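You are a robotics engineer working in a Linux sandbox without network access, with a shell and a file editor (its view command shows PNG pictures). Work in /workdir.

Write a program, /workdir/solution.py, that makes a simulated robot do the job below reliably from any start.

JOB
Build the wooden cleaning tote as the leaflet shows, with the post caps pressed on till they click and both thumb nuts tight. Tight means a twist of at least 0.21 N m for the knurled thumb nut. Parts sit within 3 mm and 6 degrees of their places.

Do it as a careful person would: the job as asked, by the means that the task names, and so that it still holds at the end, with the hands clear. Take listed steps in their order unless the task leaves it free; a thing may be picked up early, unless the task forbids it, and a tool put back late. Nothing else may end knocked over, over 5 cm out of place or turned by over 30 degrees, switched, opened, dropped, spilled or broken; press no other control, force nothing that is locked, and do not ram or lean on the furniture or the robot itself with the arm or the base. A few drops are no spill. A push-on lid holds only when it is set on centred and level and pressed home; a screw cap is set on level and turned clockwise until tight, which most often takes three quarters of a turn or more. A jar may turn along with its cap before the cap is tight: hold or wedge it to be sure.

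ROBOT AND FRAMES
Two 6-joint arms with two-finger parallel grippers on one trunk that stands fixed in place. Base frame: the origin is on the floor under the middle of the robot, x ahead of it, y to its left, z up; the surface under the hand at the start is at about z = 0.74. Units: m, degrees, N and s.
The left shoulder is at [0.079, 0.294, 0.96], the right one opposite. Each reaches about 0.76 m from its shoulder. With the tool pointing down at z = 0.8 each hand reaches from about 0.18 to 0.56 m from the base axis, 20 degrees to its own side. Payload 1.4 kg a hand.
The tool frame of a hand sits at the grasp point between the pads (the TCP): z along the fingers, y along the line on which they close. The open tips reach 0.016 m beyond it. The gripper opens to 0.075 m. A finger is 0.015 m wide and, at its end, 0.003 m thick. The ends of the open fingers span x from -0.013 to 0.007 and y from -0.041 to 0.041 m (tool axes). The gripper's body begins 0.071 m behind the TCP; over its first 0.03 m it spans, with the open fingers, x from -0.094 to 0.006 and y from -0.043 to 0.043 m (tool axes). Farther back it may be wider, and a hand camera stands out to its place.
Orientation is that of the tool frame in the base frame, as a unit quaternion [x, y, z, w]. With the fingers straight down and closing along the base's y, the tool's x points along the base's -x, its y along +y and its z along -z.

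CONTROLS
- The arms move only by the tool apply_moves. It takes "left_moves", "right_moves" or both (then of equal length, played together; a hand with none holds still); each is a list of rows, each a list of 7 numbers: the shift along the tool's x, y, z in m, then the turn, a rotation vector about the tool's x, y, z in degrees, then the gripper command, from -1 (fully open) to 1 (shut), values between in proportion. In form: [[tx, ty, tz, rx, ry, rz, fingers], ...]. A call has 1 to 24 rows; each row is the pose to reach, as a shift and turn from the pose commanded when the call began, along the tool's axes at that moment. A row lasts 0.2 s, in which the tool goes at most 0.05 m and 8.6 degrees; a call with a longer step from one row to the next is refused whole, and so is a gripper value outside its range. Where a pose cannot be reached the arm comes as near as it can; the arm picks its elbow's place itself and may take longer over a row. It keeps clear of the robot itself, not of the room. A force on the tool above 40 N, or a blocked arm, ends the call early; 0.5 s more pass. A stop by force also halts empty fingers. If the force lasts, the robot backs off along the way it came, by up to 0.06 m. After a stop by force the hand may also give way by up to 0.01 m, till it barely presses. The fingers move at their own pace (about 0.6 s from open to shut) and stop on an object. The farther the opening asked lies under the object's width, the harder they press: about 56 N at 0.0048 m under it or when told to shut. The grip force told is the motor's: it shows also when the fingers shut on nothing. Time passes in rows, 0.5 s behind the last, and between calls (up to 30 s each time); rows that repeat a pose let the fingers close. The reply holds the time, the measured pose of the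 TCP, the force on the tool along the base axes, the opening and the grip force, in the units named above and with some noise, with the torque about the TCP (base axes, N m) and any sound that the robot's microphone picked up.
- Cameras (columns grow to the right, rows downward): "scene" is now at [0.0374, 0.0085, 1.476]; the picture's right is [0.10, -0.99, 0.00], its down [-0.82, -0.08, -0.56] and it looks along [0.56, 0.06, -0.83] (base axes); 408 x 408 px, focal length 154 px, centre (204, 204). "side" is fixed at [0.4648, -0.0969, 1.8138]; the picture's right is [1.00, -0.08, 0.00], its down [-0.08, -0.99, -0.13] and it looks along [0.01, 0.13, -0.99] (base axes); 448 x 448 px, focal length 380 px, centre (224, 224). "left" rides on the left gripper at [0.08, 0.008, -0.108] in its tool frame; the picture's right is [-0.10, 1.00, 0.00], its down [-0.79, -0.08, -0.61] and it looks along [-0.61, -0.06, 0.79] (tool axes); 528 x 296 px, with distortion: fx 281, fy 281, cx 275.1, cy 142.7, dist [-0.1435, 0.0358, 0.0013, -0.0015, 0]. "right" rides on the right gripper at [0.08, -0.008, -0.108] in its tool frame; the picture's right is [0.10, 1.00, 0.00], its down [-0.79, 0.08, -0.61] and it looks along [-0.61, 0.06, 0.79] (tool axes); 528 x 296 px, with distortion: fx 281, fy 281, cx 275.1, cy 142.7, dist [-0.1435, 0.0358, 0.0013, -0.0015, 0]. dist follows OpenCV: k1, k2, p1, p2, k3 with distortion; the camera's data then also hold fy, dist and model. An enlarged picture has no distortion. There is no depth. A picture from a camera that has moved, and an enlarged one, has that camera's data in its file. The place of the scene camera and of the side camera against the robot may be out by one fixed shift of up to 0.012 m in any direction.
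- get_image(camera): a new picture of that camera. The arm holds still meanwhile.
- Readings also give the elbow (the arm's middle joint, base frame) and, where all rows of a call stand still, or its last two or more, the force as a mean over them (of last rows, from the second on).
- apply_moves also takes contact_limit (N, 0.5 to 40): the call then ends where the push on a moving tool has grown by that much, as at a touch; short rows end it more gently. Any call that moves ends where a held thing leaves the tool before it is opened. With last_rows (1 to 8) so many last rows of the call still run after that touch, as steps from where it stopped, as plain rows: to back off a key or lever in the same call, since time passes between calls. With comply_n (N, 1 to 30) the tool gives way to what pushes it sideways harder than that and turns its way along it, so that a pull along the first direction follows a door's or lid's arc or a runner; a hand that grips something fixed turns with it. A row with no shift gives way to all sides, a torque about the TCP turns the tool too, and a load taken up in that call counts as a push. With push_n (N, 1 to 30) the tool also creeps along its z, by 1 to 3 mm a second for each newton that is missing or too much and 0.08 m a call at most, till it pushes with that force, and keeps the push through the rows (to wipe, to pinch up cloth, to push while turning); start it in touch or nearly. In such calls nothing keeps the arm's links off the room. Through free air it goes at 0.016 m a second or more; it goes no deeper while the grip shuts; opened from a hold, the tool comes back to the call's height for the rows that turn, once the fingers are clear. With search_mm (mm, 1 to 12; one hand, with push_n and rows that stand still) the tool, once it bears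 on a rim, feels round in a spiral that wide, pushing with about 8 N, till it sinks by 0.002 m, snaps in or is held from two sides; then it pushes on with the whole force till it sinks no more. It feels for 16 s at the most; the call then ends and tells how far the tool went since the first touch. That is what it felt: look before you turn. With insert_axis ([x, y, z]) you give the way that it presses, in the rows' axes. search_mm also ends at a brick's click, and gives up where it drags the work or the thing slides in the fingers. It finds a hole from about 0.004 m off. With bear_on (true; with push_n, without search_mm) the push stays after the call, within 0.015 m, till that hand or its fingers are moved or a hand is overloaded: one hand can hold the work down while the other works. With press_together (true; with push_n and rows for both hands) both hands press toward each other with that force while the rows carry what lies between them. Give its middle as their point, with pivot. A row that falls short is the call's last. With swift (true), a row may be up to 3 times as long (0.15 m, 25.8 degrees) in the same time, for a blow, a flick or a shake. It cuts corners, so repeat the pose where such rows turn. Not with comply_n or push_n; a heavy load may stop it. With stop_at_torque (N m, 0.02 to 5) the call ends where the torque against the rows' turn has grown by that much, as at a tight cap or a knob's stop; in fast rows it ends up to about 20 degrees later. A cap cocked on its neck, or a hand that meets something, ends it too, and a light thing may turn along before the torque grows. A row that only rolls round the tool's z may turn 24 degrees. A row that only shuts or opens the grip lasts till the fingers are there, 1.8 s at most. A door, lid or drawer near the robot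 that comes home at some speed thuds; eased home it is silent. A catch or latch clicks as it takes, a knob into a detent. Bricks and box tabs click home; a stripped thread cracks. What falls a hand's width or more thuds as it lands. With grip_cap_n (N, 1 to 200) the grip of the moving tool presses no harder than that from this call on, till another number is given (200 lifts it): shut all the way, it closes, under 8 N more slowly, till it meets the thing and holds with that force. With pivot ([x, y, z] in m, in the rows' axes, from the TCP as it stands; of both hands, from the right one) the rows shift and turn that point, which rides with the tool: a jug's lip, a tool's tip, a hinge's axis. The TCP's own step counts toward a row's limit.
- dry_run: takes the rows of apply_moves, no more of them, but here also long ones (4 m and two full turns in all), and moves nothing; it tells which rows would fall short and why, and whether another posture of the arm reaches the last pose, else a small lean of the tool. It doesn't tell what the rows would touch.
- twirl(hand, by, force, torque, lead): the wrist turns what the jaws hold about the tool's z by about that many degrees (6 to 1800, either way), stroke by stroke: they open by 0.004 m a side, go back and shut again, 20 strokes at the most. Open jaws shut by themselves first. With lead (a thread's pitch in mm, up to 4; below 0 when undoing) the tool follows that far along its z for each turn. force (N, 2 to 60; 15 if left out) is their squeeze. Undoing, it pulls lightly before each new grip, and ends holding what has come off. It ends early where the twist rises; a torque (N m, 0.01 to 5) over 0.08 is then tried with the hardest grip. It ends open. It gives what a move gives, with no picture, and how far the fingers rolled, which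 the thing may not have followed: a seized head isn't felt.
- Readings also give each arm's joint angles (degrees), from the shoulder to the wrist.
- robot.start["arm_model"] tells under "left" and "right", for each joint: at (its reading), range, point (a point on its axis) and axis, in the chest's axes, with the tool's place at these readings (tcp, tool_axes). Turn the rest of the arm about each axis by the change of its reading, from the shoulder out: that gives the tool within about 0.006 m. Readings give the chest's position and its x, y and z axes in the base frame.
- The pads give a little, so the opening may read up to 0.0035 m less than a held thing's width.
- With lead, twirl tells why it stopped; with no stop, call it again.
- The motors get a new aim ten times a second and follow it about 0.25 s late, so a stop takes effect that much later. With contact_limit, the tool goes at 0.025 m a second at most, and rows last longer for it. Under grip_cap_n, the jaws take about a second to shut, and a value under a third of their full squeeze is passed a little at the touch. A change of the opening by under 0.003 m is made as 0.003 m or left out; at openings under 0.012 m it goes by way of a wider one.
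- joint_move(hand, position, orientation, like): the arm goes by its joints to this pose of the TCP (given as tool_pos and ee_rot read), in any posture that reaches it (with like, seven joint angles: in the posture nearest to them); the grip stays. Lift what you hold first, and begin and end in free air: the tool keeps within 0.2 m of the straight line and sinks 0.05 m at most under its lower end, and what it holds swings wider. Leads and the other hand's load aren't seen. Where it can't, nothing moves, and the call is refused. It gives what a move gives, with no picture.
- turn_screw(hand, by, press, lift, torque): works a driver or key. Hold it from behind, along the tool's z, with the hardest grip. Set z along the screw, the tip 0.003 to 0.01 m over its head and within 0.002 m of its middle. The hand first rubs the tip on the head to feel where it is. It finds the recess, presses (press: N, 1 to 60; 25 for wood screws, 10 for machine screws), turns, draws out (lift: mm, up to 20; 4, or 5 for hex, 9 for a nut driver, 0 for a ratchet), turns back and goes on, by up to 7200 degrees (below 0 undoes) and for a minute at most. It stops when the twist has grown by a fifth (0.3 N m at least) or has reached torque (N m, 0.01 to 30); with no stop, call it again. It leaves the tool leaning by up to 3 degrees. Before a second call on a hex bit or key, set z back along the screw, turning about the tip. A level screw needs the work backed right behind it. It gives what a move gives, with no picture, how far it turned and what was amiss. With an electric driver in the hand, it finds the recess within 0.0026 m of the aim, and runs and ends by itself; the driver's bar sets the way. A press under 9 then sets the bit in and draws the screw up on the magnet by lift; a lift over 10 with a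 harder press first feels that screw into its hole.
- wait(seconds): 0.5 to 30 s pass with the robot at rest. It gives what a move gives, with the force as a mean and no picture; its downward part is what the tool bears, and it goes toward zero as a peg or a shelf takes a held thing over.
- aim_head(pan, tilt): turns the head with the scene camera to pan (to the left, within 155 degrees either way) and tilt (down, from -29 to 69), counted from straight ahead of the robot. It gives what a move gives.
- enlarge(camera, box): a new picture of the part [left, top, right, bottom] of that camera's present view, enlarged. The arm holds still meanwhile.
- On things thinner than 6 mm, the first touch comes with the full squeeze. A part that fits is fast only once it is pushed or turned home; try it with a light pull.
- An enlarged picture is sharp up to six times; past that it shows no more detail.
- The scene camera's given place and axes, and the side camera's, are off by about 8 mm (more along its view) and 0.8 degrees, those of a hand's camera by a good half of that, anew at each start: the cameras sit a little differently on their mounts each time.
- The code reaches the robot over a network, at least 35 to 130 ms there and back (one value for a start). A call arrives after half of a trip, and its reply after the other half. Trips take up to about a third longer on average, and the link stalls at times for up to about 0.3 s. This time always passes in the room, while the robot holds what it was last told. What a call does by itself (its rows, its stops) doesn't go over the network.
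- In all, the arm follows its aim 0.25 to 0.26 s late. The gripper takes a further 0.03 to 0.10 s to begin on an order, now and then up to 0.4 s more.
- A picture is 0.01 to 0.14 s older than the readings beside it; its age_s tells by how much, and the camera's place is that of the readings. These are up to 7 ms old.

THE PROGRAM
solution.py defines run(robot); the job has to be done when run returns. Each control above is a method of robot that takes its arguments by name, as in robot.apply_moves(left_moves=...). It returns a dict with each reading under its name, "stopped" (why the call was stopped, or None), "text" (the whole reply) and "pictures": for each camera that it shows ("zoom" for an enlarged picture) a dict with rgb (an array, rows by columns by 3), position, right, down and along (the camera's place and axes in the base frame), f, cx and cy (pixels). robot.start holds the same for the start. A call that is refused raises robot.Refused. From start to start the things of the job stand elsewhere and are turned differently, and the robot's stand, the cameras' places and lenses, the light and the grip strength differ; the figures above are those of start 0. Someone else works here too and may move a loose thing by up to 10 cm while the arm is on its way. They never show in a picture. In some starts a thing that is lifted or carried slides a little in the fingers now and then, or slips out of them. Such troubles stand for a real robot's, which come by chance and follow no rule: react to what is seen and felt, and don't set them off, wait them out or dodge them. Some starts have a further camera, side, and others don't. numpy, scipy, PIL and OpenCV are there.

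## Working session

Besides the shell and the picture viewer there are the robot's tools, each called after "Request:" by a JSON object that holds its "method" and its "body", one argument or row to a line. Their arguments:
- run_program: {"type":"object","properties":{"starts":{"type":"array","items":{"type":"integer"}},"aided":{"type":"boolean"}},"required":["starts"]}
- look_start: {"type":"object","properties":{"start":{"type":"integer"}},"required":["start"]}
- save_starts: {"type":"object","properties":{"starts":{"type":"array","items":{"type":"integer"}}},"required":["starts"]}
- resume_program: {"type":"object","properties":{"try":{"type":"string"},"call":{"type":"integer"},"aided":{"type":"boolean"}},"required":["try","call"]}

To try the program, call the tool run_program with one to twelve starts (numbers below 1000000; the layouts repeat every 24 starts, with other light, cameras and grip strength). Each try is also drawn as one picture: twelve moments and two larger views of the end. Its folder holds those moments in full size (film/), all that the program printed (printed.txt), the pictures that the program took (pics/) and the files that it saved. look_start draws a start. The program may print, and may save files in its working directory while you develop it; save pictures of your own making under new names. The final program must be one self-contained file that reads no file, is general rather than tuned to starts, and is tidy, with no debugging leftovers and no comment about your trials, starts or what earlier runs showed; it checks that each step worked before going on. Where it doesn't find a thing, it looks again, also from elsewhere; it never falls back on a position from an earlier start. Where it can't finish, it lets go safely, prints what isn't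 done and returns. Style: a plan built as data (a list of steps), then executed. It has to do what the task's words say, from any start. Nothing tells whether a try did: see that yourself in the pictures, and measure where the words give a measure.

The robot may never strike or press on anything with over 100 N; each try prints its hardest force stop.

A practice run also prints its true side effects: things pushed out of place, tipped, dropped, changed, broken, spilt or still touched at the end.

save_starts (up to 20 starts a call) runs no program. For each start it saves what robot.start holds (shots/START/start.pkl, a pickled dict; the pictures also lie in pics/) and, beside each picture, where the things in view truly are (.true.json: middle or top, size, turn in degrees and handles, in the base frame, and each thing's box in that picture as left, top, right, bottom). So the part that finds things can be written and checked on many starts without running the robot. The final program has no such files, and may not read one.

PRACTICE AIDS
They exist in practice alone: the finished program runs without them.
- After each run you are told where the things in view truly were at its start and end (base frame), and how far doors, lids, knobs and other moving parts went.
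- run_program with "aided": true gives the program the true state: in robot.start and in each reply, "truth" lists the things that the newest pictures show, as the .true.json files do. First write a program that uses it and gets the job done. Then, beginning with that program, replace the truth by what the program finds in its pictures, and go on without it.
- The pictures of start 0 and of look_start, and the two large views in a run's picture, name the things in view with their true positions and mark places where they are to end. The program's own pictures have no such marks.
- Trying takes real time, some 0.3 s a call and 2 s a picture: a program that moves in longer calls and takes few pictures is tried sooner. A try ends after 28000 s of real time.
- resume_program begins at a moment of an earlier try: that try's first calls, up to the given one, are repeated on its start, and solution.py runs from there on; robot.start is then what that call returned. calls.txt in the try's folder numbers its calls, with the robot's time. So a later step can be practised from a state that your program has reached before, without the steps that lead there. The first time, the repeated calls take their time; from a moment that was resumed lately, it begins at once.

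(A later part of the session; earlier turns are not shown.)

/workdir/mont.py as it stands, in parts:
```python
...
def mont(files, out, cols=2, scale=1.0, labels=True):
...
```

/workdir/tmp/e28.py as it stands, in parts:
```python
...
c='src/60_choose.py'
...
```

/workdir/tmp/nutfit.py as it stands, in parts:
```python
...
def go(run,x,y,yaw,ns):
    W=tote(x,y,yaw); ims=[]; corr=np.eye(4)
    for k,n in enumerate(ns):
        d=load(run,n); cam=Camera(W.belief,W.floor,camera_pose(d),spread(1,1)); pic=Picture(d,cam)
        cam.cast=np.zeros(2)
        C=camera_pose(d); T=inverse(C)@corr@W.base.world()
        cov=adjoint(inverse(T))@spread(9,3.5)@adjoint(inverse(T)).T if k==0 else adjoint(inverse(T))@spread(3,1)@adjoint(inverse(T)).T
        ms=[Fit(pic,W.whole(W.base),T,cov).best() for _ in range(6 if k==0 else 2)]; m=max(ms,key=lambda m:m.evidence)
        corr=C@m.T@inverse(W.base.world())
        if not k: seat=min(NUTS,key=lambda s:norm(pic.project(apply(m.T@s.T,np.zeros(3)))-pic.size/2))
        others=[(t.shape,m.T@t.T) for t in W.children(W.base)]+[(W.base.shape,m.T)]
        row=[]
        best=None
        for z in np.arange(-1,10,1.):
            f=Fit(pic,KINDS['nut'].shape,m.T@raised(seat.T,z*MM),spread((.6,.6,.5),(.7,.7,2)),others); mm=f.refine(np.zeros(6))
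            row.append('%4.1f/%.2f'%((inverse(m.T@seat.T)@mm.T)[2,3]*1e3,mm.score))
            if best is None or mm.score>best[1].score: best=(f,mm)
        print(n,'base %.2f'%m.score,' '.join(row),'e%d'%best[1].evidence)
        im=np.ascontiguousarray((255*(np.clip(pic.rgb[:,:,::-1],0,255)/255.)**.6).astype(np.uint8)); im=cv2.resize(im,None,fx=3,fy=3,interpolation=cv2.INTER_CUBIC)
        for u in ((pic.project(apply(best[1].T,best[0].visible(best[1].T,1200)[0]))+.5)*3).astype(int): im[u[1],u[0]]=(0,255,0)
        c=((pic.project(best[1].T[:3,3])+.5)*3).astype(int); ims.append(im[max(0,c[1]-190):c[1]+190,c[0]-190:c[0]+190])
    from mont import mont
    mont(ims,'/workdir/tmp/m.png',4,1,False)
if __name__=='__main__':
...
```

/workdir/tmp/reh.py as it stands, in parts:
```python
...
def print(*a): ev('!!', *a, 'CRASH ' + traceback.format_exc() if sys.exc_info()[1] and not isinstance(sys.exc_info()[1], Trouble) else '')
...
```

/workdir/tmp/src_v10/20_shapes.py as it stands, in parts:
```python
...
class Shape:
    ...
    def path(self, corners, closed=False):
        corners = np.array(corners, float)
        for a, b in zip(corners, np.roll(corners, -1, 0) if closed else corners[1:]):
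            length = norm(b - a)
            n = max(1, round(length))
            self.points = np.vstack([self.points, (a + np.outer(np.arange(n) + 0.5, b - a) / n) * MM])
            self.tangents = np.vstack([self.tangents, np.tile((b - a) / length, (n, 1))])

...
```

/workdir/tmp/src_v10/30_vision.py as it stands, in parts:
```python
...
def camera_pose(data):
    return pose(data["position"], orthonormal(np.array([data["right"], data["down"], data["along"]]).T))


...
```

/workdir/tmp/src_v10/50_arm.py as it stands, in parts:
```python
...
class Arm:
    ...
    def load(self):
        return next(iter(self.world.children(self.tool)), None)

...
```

```bash
cd /workdir && cat src/40_space.py; cat tmp/hooks.py | head -150
```

```text
# -------------------------------------------------------------- free space

def balls(radius, *points):
    return np.array([(*p, radius) for p in points], float)


FINGER_BALLS = np.vstack([
    balls(1.5, (5.5, 1.5, 14.5), (-2, 1.5, 13.5), (-8, 1.5, 7.5), (-14, 1.5, 1)),
    balls(2.5, (4.5, 2.5, 6), (-3, 2.5, 3)),
    balls(3.5, (3.5, 3.5, -3), (-7, 3.5, -5), (-18, 3.5, -7)),
    balls(5, (2, 5, -15), (-11, 5, -16), (-25, 5, -17)),
    balls(8, (0, 8, -30), (-17, 8, -30), (-34, 8, -30)),
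    balls(11, (0, 11, -47), (-22, 11, -47), (-46, 11, -47), (8, 11, -60), (-18, 11, -66), (-42, 11, -66),
          (-66, 11, -72), (-86, 11, -74))])
HAND_BALLS = np.vstack([
    balls(15, *itertools.product((-81, -56, -32, -7), (-30, 0, 30), (-86,))),
    balls(40, (-44, 0, -125), (-44, 0, -166)),
    balls(10, (12, 0, -124), (30, 0, -124), (48, 0, -123), (66, 0, -123))])
WRIST_BALLS = balls(38, (-45, 0, 74)) * MM
FOREARM_BALLS = balls(45, (0, 0, 0), (-60, 0, 70), (-60, 0, 130), (-60, 0, 190), (-60, 0, 245)) * MM


def hand_balls(side, gaps):
    """The hand and its camera, with the fingers at one gap or at several."""
    fingers = [np.c_[points, FINGER_BALLS[:, 3]] for gap in np.ravel(gaps)
               for points in finger_points(FINGER_BALLS[:, :3], gap)]
    return np.vstack([*fingers, HAND_BALLS, balls(21, (88, 8 * SIDES[side], -119))]) * MM


def cramped(room, wanted):
    """A cost for having less room than wanted; infinite where there is next to none."""
    return np.where(room > wanted / 10, 3 * np.maximum(1 - room / wanted, 0) ** 2, np.inf)


def filling(shape, T):
    """Balls that fill the box around a small part at pose T."""
    low, high = shape.bounds()
    radius = (high - low).min() / 2
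    axes = [np.linspace(a + radius, b - radius, 1 + round((b - a - 2 * radius) / 0.016)) for a, b in zip(low, high)]
    centres = apply(T, np.array(list(itertools.product(*axes))))
    return np.c_[centres, np.full(len(centres), radius * 1.1)]


class Space:
    """The room that an arm has with a given opening and load, among the known things but those named."""

    FAR, CEILING = 0.04, 0.5

    def __init__(self, world, tool, gap, load=None, but=()):
        self.tool, self.side, self.table_z = tool, tool.side, world.table.world()[2, 3]
        self.obstacles = [(thing.shape, thing.world()) for thing in world.things
                          if thing.known() and thing is not load and thing not in but]
        if not world.base.known():
            self.obstacles.append((UNSEEN, np.eye(4)))
        carried = filling(load.shape, load.T) if load else np.zeros((0, 4))
        self.parts = ((6, np.vstack([carried, hand_balls(self.side, gap)])), (3, WRIST_BALLS), (2, FOREARM_BALLS))
        self.radii = np.concatenate([part[:, 3] for _, part in self.parts])
        self.may_touch = (self.radii < 4 * MM) | (np.arange(len(self.radii)) < len(carried))

    def centres(self, q):
        frames = chain(self.side, q)
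        return np.concatenate([apply(frames[k], part[:, :3]) for k, part in self.parts], -2)

    def room(self, q):
        """For each posture the least distance to anything (negative out of reach) and the height over the table."""
        read = self.tool.as_read(q)
        ok = ((read > JOINT_LOW - 8 * DEG) & (read < JOINT_HIGH + 2 * DEG)).all(-1)
        room, height = np.full(ok.shape, -1.0), np.zeros(ok.shape)
        centres = self.centres(q[ok])
        radii = np.broadcast_to(self.radii, centres.shape[:2])
        heights = centres[..., 2] - radii - self.table_z
        gaps = np.where(self.may_touch & (heights > 0), self.FAR, np.minimum(heights, self.FAR))
        body = (BODY, np.eye(4), self.centres(read[ok]))
        for shape, T, points in [(*thing, centres) for thing in self.obstacles] + [body]:
            corners = apply(T, shape.corners())
            near = heights + self.table_z < corners[:, 2].max() + self.FAR
            near[near] = (np.abs(points[near] - corners.mean(0)) - radii[near][:, None]
                          < np.ptp(corners, axis=0) / 2 + self.FAR).all(1)
            if near.any():
                gaps[near] = np.minimum(gaps[near], shape.distance(apply(inverse(T), points[near])) - radii[near])
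        room[ok], height[ok] = gaps.min(1), heights.min(1)
        return room, height

    def hides(self, point, eyes):
        """From which of the eyes a point cannot well be seen."""
        return np.any([shape.hides(apply(inverse(T), eyes), apply(inverse(T), point), 3 * MM)
                       for shape, T in self.obstacles
                       if norm(apply(T, shape.ball()[0]) - point) < shape.ball()[1] + 0.15], 0)

    def reach(self, T, heights=(0,)):
        """The strain of holding the tool at poses T, each raised by each of the heights."""
        return np.max([strain(self.tool.as_read(backward(self.side, raised(T, h)))) for h in heights], 0)

    def effort(self, T, heights=(0,), wanted=0.015):
        """The same, plus the cost of being cramped."""
        cost = self.reach(T, heights)
        ok = np.isfinite(cost)
        if ok.any():
            room = self.room(backward(self.side, np.array([raised(T[ok], h) for h in heights])))[0].min(0)
            cost[ok] += cramped(room, wanted)
        return cost

    def route(self, start, goal, wanted=0.03):
        """Four postures from start to goal; the way between them keeps the wanted distance wherever it can."""
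        ends = np.array([start, goal])
        (end_room, end_height), end_places = self.room(ends), forward(self.side, ends)[:, :3, 3]
        least = min(wanted / 2.5, end_room.min() - 1.5 * MM)

        def costs(routes):
            t = np.linspace(0, 1, count)[:, None]
            q = routes[:, :-1, None] * (1 - t) + routes[:, 1:, None] * t
            places = forward(self.side, q)[..., :3, 3]
            steps = norm(np.diff(places, axis=2)) + 0.05 * norm(np.diff(q, axis=2))
            room, height = (value[..., 1:] for value in self.room(q))
            needed = (end_room - 3 * MM + 0.2 * norm(places[..., 1:, None, :] - end_places)).min(-1)
            lack = np.maximum(np.minimum(needed, 0.9 * wanted) - room, 0).max((1, 2))
            burden = 30 * np.maximum(1 - room / wanted, 0) ** 2 + 10 * np.maximum(1 - height / 0.11, 0) ** 2
            burden = (steps * burden).sum((1, 2))
            too_high = places[..., 1:, 2] > max(self.table_z + self.CEILING, end_places[:, 2].max() + MM)
            blocked = ((room < least) | too_high | (height < min(0, end_height.min() - MM))).any((1, 2))
            return np.c_[steps.sum((1, 2)) + burden + 300 * lack + 1000 * blocked, burden, lack]

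        best = start + np.outer(np.linspace(0, 1, 4), goal - start)
        count = int(np.clip(norm(goal - start) / (5 * DEG), 8, 22))
        lowest, burden, lack = costs(best[None])[0]
        for k, scale in enumerate((1, 0.6, 0.3, 0.6) * 6):
            if lowest < 1000 and lack < k * 0.3 * MM + 1e-6 and (burden < 0.15 or k >= 4):
                break
            routes = np.repeat(best[None], 16, 0)
            routes[:, 1:3] += RANDOM.normal((0, -6, -4, 0, 0, 0), (12, 12, 12, 12, 4, 12), (16, 2, 6)) * DEG * scale
            routes[:, 1:3] = np.clip(routes[:, 1:3], JOINT_LOW + JOINT_SPARE, JOINT_HIGH - JOINT_SPARE)
            found = costs(routes)
            if found[:, 0].min() < lowest:
                best, (lowest, burden, lack) = routes[found[:, 0].argmin()], found[found[:, 0].argmin()]
        if lowest >= 1000:
            raise Trouble("there is no free way for the arm")
        return best




# ==== dev hooks
import sys, time, pickle, os, traceback, builtins
np.set_printoptions(precision=1, suppress=True, linewidth=220)
DEV = dict(n=0, t=0.0, truth=[], job=None, t0=time.time(), calls=0, keep=False, plan=None)
def log(*a): builtins.print('[%4d %4.0f]' % (DEV['calls'], DEV['t']), *a, file=DEV['out'])
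def print(*a): log("PRINT", *a, traceback.format_exc() if sys.exc_info()[1] and not isinstance(sys.exc_info()[1], Trouble) else "")
class Spy:
    def __init__(s, r): s.r = r; s.start = r.start; s.Refused = r.Refused
    def __getattr__(s, k):
        def f(**kw):
            rep = getattr(s.r, k)(**kw); DEV['calls'] += 1
            DEV['t'] = rep.get('t', DEV['t']); DEV['truth'] = rep.get('truth') or DEV['truth']
            extra = [l for l in rep['text'].split('\n') if k in ('apply_moves', 'twirl', 'wait') and l.strip() and not l.startswith(('left_', 'right_', 'chest', 'head', 't:', 'truth', 'stops so far', 'left joints allow', 'right joints allow'))]
            if rep.get('stopped') or extra: log('REPLY', k, rep.get('stopped'), extra)
            return rep
        return f
def truth_err(thing):
    if not DEV['truth'] or not thing.known(): return ''
    c = apply(thing.world(), thing.shape.ball()[0])
    ts = [t for t in DEV['truth'] if thing.kind in t['name']]
    if not ts: return ''
    t = min(ts, key=lambda t: norm(c - t['centre']))
    return 'err %s tilt %s' % ((c - t['centre']) * 1e3, t['tilt']) if norm(c - t['centre']) < .03 else 'err far'
def overlay(pic, items, bad):
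    im = np.ascontiguousarray((255 * (np.clip(pic.rgb[:, :, ::-1], 0, 255) / 255.) ** .75).astype(np.uint8))
    k = 1.5 if im.shape[1] < 600 else 1
    im = cv2.resize(im, None, fx=k, fy=k, interpolation=cv2.INTER_CUBIC)
    for fit, T in items:
        for u in ((pic.project(apply(T, fit.visible(T, 1200)[0])) + .5) * k).astype(int): im[u[1], u[0]] = (0, 0, 255) if bad else (0, 255, 0)
    return im
_best = Fit.best
def best(s, twists=None):
    m = _best(s, twists)
    if m is not None: DEV.setdefault('fits', []).append((s, m))
    return m
Fit.best = best
_update = Belief.update
def update(s, frame, camera, match): DEV['used'] = match; _update(s, frame, camera, match)
Belief.update = update
_observe = World.observe
def observe(s, pic, thing, whole=False, slacks=()):
    DEV['fits'] = []; before = inverse(pic.camera.world()) @ thing.world()
    r = _observe(s, pic, thing, whole, slacks); fits = DEV['fits']; DEV['n'] += 1
    if fits:
        k = [m is DEV['used'] for _, m in fits].index(True) if r else 0; f, m = fits[k]
        log('  see#%d' % DEV['n'], thing.kind, r, 's%.2f e%d su%.0f' % (m.score, m.evidence, f.surprise(m)), 'tier%d/%d' % (k, len(fits)), f.colour(m.T, ()), 'd', to_twist(inverse(before) @ m.T) / ([MM] * 3 + [DEG] * 3), truth_err(thing))
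        cv2.imwrite('o%04d.jpg' % DEV['n'], overlay(pic, [(f, m.T)], not r), [cv2.IMWRITE_JPEG_QUALITY, 80])
        if (DEV['keep'] or (thing.kind == 'panel' and isinstance(thing.parent, Tool))) and pic.camera is not s.head:
            pickle.dump(dict(kind=thing.kind, held=isinstance(thing.parent, Tool), seated=thing.parent is s.base, rgb=pic.raw, f=pic.f, c=pic.centre + .5, dist=pic.dist, covered=pic.covered, T=m.T, ok=r, prior=(f.T, f.cov), cast=pic.camera.cast,
                         kids=[(c.kind, c.seat) for c in s.children(thing)] if whole else [],
                         others=[(t.kind, inverse(pic.camera.world()) @ t.world()) for t in s.things if t.known() and t is not thing and t.kind in KINDS and not (whole and t.parent is thing)]), open('k%04d.pkl' % DEV['n'], 'wb'))
    else: log('  see', thing.kind, r)
    return r
World.observe = observe
_pic = Picture.__init__
def pic_init(s, data, camera): _pic(s, data, camera); s.raw = data['rgb']
Picture.__init__ = pic_init
def traced(cls, name, show=lambda s, a, r: ''):
    fn = getattr(cls, name)
    def w(s, *a, **k):
        t = time.process_time(); r = fn(s, *a, **k); log(' ' + name, show(s, a, r), '(%.1f)' % (time.process_time() - t)); return r
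    setattr(cls, name, w)
def where(arm):
    T = arm.tool.world(); return '%s p%s q%s' % (arm.side[0], (T[:3, 3] * 1e3).round(), (arm.tool.q / DEG).round())
traced(Arm, 'swing', lambda s, a, r: where(s))
_route = Space.route
def route(s, a, b, **k):
    r = _route(s, a, b, **k); q = np.linspace(r[:-1], r[1:], 31, axis=1).reshape(-1, 6); room = s.room(q)[0] * 1e3
    log('  route room %.0f mid %.0f %.0f' % (room[0], room[12:-12].min(), room[-1]), 'via', (r[1:3] / DEG).round().astype(int).ravel()); return r
Space.route = route
traced(Arm, 'grip', lambda s, a, r: '%.1f' % (s.gap() * 1e3))
traced(Arm, 'settle', lambda s, a, r: '%s %s' % (r, (s.miss(a[0], a[1]) * 1e3).ravel()))
traced(Planner, 'carry', lambda s, a, r: '%.1f %s' % (r.cost, r.arm and r.arm.side))
traced(Planner, 'ferry', lambda s, a, r: '%s %s %.1f %s %s' % (a[0].kind, a[0].world()[:2, 3] * 1e3, r[0].cost, r[0].arm and r[0].arm.side, r[0].arm and r[1][:2, 3] * 1e3))
traced(Planner, 'hindrance', lambda s, a, r: '%s by %s' % (a[0].kind, r[0] and r[0].kind))
traced(Planner, 'hemmed_in', lambda s, a, r: [(t.kind, (t.world()[:2, 3] * 1e3).round()) for t in r])
traced(Planner, 'best_haul', lambda s, a, r: '%s %.1f %s %s -> %s turn %.0f blockers %s' % (a[0].kind, r.cost, r.arm.side, r.path[0][:2, 3] * 1e3, r.path[-1][:2, 3] * 1e3, wrap(heading(r.path[-1]) - heading(r.path[0])) / DEG, [t.kind for t in r.blockers]))
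_over = World.turned_over
def turned_over(s, pic, part):
    DEV['fits'] = []; up = part.T[2, 2]; r = _over(s, pic, part)
    log('  OVER', part.kind, 'up %.0f' % up, r, ['s%.2f e%d' % (m.score, m.evidence) for _, m in DEV['fits']]); return r
World.turned_over = turned_over
traced(Insertion, 'lower', lambda s, a, r: '%s %s %.1f' % (s.seat.kind, r, s.height() * 1e3))
traced(Job, 'check_seat', lambda s, a, r: '%s %s %s' % (a[1].kind, (a[1].T[:3, 3] - a[1].seat[:3, 3]) * 1e3, truth_err(a[1])))
traced(Job, 'seen_from_aside', lambda s, a, r: 'ASIDE %s %s' % (a[1].kind, r))
traced(Job, 'recover', lambda s, a, r: 'missing %s' % [t.kind for t in s.world.missing()])
traced(Job, 'survey', lambda s, a, r: 'missing %s' % [t.kind for t in s.world.missing()])
traced(World, 'find', lambda s, a, r: '%s up %.0f %s %s' % (a[1].kind, a[2].T[2, 2], r, a[1].world()[:3, 3] * 1e3 if r else ''))
traced(Tightening, 'sight', lambda s, a, r: 'h %.1f yaw %.1f %s' % (s.height() * 1e3, heading(s.world.base.world()) / DEG, s.world.base.world()[:2, 3] * 1e3))
traced(Tightening, 'prove', lambda s, a, r: '%s %s' % (r, tq(s.arm)))
traced(Tightening, 'turn_once', lambda s, a, r: '%s n%d' % (r, len(s.stroke)))
def tq(arm):
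    F = np.array(arm.reply[arm.side + '_ft_force']); M = np.array(arm.reply[arm.side + '_torque'])
    return 'Mz %.2f F %s lag %.1f q6 %.1f' % (M[2], F, to_twist(inverse(arm.read()) @ arm.command)[5] / DEG, arm.tool.q[5] / DEG)
import re
START = int((re.findall(r'start(\d+)', os.getcwd()) or [-1])[0])
_send = Arm.send
def send(s, commands, torque=None):
    r = _send(s, commands, torque)
    if torque: log('    turned', r, tq(s))
    ins = DEV.get('ins')
    if ins and ins.arm is s and s.load():
        e = apply(inverse(ins.fixture.world() @ ins.seat.T), apply(s.tool.world(), ins.points())) - apply(ins.turn, ins.feet)
        lag = (s.command[:3, 3] - s.read()[:3, 3]) * 1e3
        log('    .%d' % len(commands), (e[:1 + (abs(ins.feet[0, 0]) > .001)] * 1e3).ravel(), 'lag', lag, 'F', np.array(s.reply[s.side + '_ft_force']), 'M', np.array(s.reply[s.side + '_torque']) * 1e3)
    return r
Arm.send = send
_ins = Insertion.run
def ins_run(s):
    DEV['ins'] = s
    try: _ins(s)
    finally: DEV['ins'] = None
Insertion.run = ins_run
def seated_truth():
    log('TRUTH', [(t['name'][-4:], t['foot_top_z'], t['tilt']) for t in DEV['truth'] if t['foot_top_z'][0] > .747 or t['tilt'] > 3])
_attempt = attempt
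def attempt(job, step, n):
    log('STEP', step.name, 'real %.0f cpu %.0f' % (time.time() - DEV['t0'], time.process_time()))
    return _attempt(job, step, n)
_run = run
def run(robot):
    DEV['out'] = open('out.txt', 'w', buffering=1)
    log(os.getcwd())
    if DEV['plan']: PLAN[:] = DEV['plan']
    try: _run(Spy(robot))
    except Exception: log('CRASH', traceback.format_exc()); builtins.print('CRASH')
    seated_truth(); log('END real %.0f cpu %.0f' % (time.time() - DEV['t0'], time.process_time()))
```

```bash
cd /workdir && ls runs/037_start311/pics | grep png | awk -F_ '$1>=780 && $1<=900' | tr '\n' ' '; ls runs/037_start311/pics | tail -4; grep -c -E "enlarge|get_image" runs/037_start311/calls.txt; cat mont.py
```

```text
781_zoom.png 783_zoom.png 785_right.png 786_zoom.png 790_zoom.png 813_left.png 814_zoom.png 819_zoom.png 821_zoom.png 823_left.png 824_zoom.png 828_zoom.png 842_zoom.png 844_left.png 845_zoom.png 852_zoom.png 854_zoom.png 856_left.png 857_zoom.png 862_zoom.png 873_zoom.png 882_zoom.png 883_zoom.png 884_zoom.png 885_zoom.png 886_zoom.png 887_zoom.png 888_zoom.png 889_zoom.png 892_left.png 893_zoom.png 897_zoom.png 989_zoom.json
989_zoom.png
999_zoom.json
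999_zoom.png
368
import sys, cv2, numpy as np
def mont(files, out, cols=2, scale=1.0, labels=True):
    ims=[]
    for f in files:
        im=cv2.imread(f) if isinstance(f,str) else f
        if im is None: continue
        im=cv2.resize(im,None,fx=scale,fy=scale,interpolation=cv2.INTER_CUBIC if scale>1 else cv2.INTER_AREA)
        if labels and isinstance(f,str): cv2.putText(im,'/'.join(f.split('/')[-3:])[-34:],(2,12),0,0.4,(0,255,255),1)
        ims.append(im)
    h=max(i.shape[0] for i in ims); w=max(i.shape[1] for i in ims)
    rows=(len(ims)+cols-1)//cols
    M=np.zeros((rows*h,cols*w,3),np.uint8)
    for k,i in enumerate(ims):
        r,c=divmod(k,cols); M[r*h:r*h+i.shape[0],c*w:c*w+i.shape[1]]=i
    cv2.imwrite(out,M)
if __name__=='__main__':
    mont(sys.argv[4:],sys.argv[1],int(sys.argv[2]),float(sys.argv[3]))
```

```bash
cd /workdir && P=runs/037_start311/pics; python3 - <<'E'
import cv2,sys,os,json,numpy as np
sys.path.insert(0,'.')
from mont import mont
P='runs/037_start311/pics/'
fs=sorted([f for f in os.listdir(P) if f.endswith('png') and 842<=int(f.split('_')[0])<=935],key=lambda f:int(f.split('_')[0]))
ims=[]
for f in fs:
    im=cv2.imread(P+f); s=400/im.shape[1]; im=cv2.resize(im,(400,min(300,int(im.shape[0]*s))))
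    im=(255*(im/255.)**.7).astype(np.uint8)
    cv2.putText(im,f,(2,14),0,.5,(0,255,255),1); ims.append(im)
    j=json.load(open(P+f[:-3]+'json')); print(f,np.round(j.get('position'),3))
mont(ims,'tmp/m.png',5,1.0)
E
```

```text
842_zoom.png [0.298 0.164 1.056]
844_left.png [0.271 0.114 0.918]
845_zoom.png [0.271 0.114 0.918]
852_zoom.png [0.27  0.111 0.87 ]
854_zoom.png [0.27  0.11  0.917]
856_left.png [0.331 0.061 1.085]
857_zoom.png [0.331 0.061 1.086]
862_zoom.png [0.333 0.064 1.066]
873_zoom.png [0.329 0.065 1.061]
882_zoom.png [0.03  0.    1.469]
883_zoom.png [0.03  0.    1.469]
884_zoom.png [0.03  0.    1.469]
885_zoom.png [0.03  0.    1.469]
886_zoom.png [0.03  0.    1.469]
887_zoom.png [0.03  0.    1.469]
888_zoom.png [0.03  0.    1.469]
889_zoom.png [0.03  0.    1.469]
892_left.png [0.324 0.247 1.084]
893_zoom.png [0.324 0.247 1.084]
897_zoom.png [0.323 0.242 1.067]
916_left.png [0.324 0.243 1.091]
917_zoom.png [0.324 0.243 1.091]
929_zoom.png [0.322 0.25  1.061]
```

View /workdir/tmp/m.png

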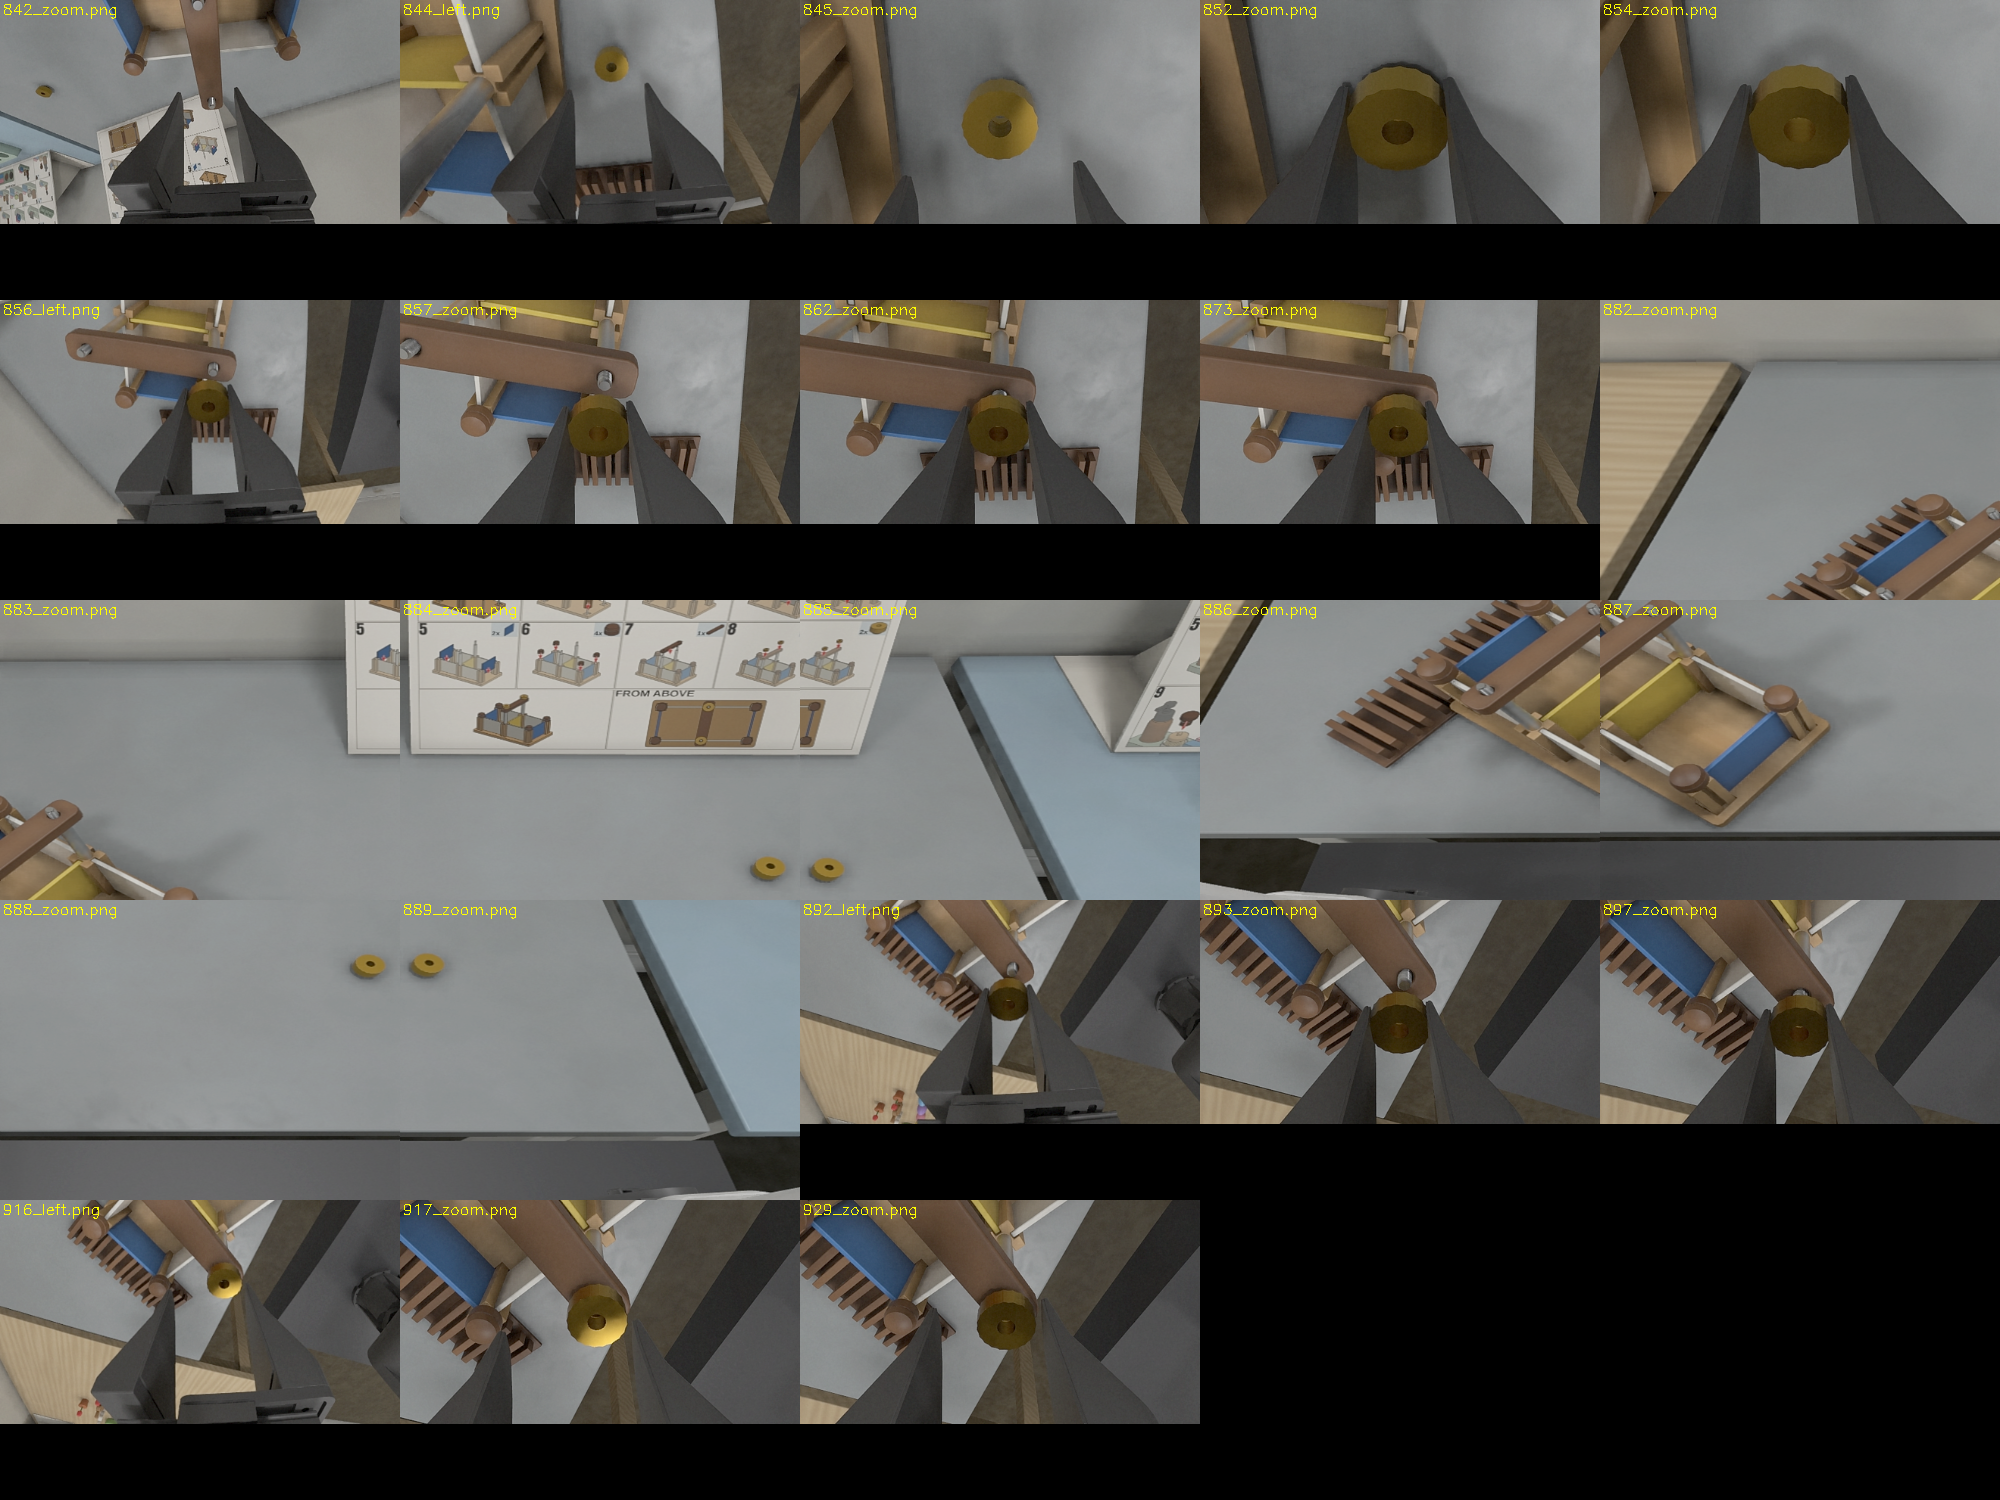

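```bash
cd /workdir && cat > tmp/pv.py <<'E'
import cv2,sys,os,json,numpy as np
sys.path.insert(0,'/workdir')
from mont import mont
d,t0,t1=sys.argv[1],float(sys.argv[2]),float(sys.argv[3])
P=d+'/pics/'
calls=[l.split() for l in open(d+'/calls.txt')]
shots=[(int(c[0]),float(c[1])) for c in calls if c[3] in('enlarge','get_image')]
fs=sorted([f for f in os.listdir(P) if f.endswith('png') and not f.startswith('000')],key=lambda f:int(f.split('_')[0]))
assert len(fs)==len(shots),(len(fs),len(shots))
ims=[];k=0
for f,(n,t) in zip(fs,shots):
    if not t0<=t<=t1: continue
    j=json.load(open(P+f[:-3]+'json')); p=np.round(j.get('position'),3)
    if p[2]>1.4:
        k+=1
        if k%8!=7: continue
    im=cv2.imread(P+f); w=330; s=w/im.shape[1]; im=cv2.resize(im,(w,int(im.shape[0]*s)),interpolation=cv2.INTER_AREA)[:186]
    im=(255*(im/255.)**.7).astype(np.uint8)
    cv2.putText(im,'%s c%d %.0fs'%(f[:-4],n,t),(2,14),0,.45,(0,255,255),1); ims.append(im)
print(len(ims))
mont(ims[:60],'/workdir/tmp/m.png',6,1.0)
E
python3 tmp/pv.py runs/037_start308 1090 1480
```

```text
71
```

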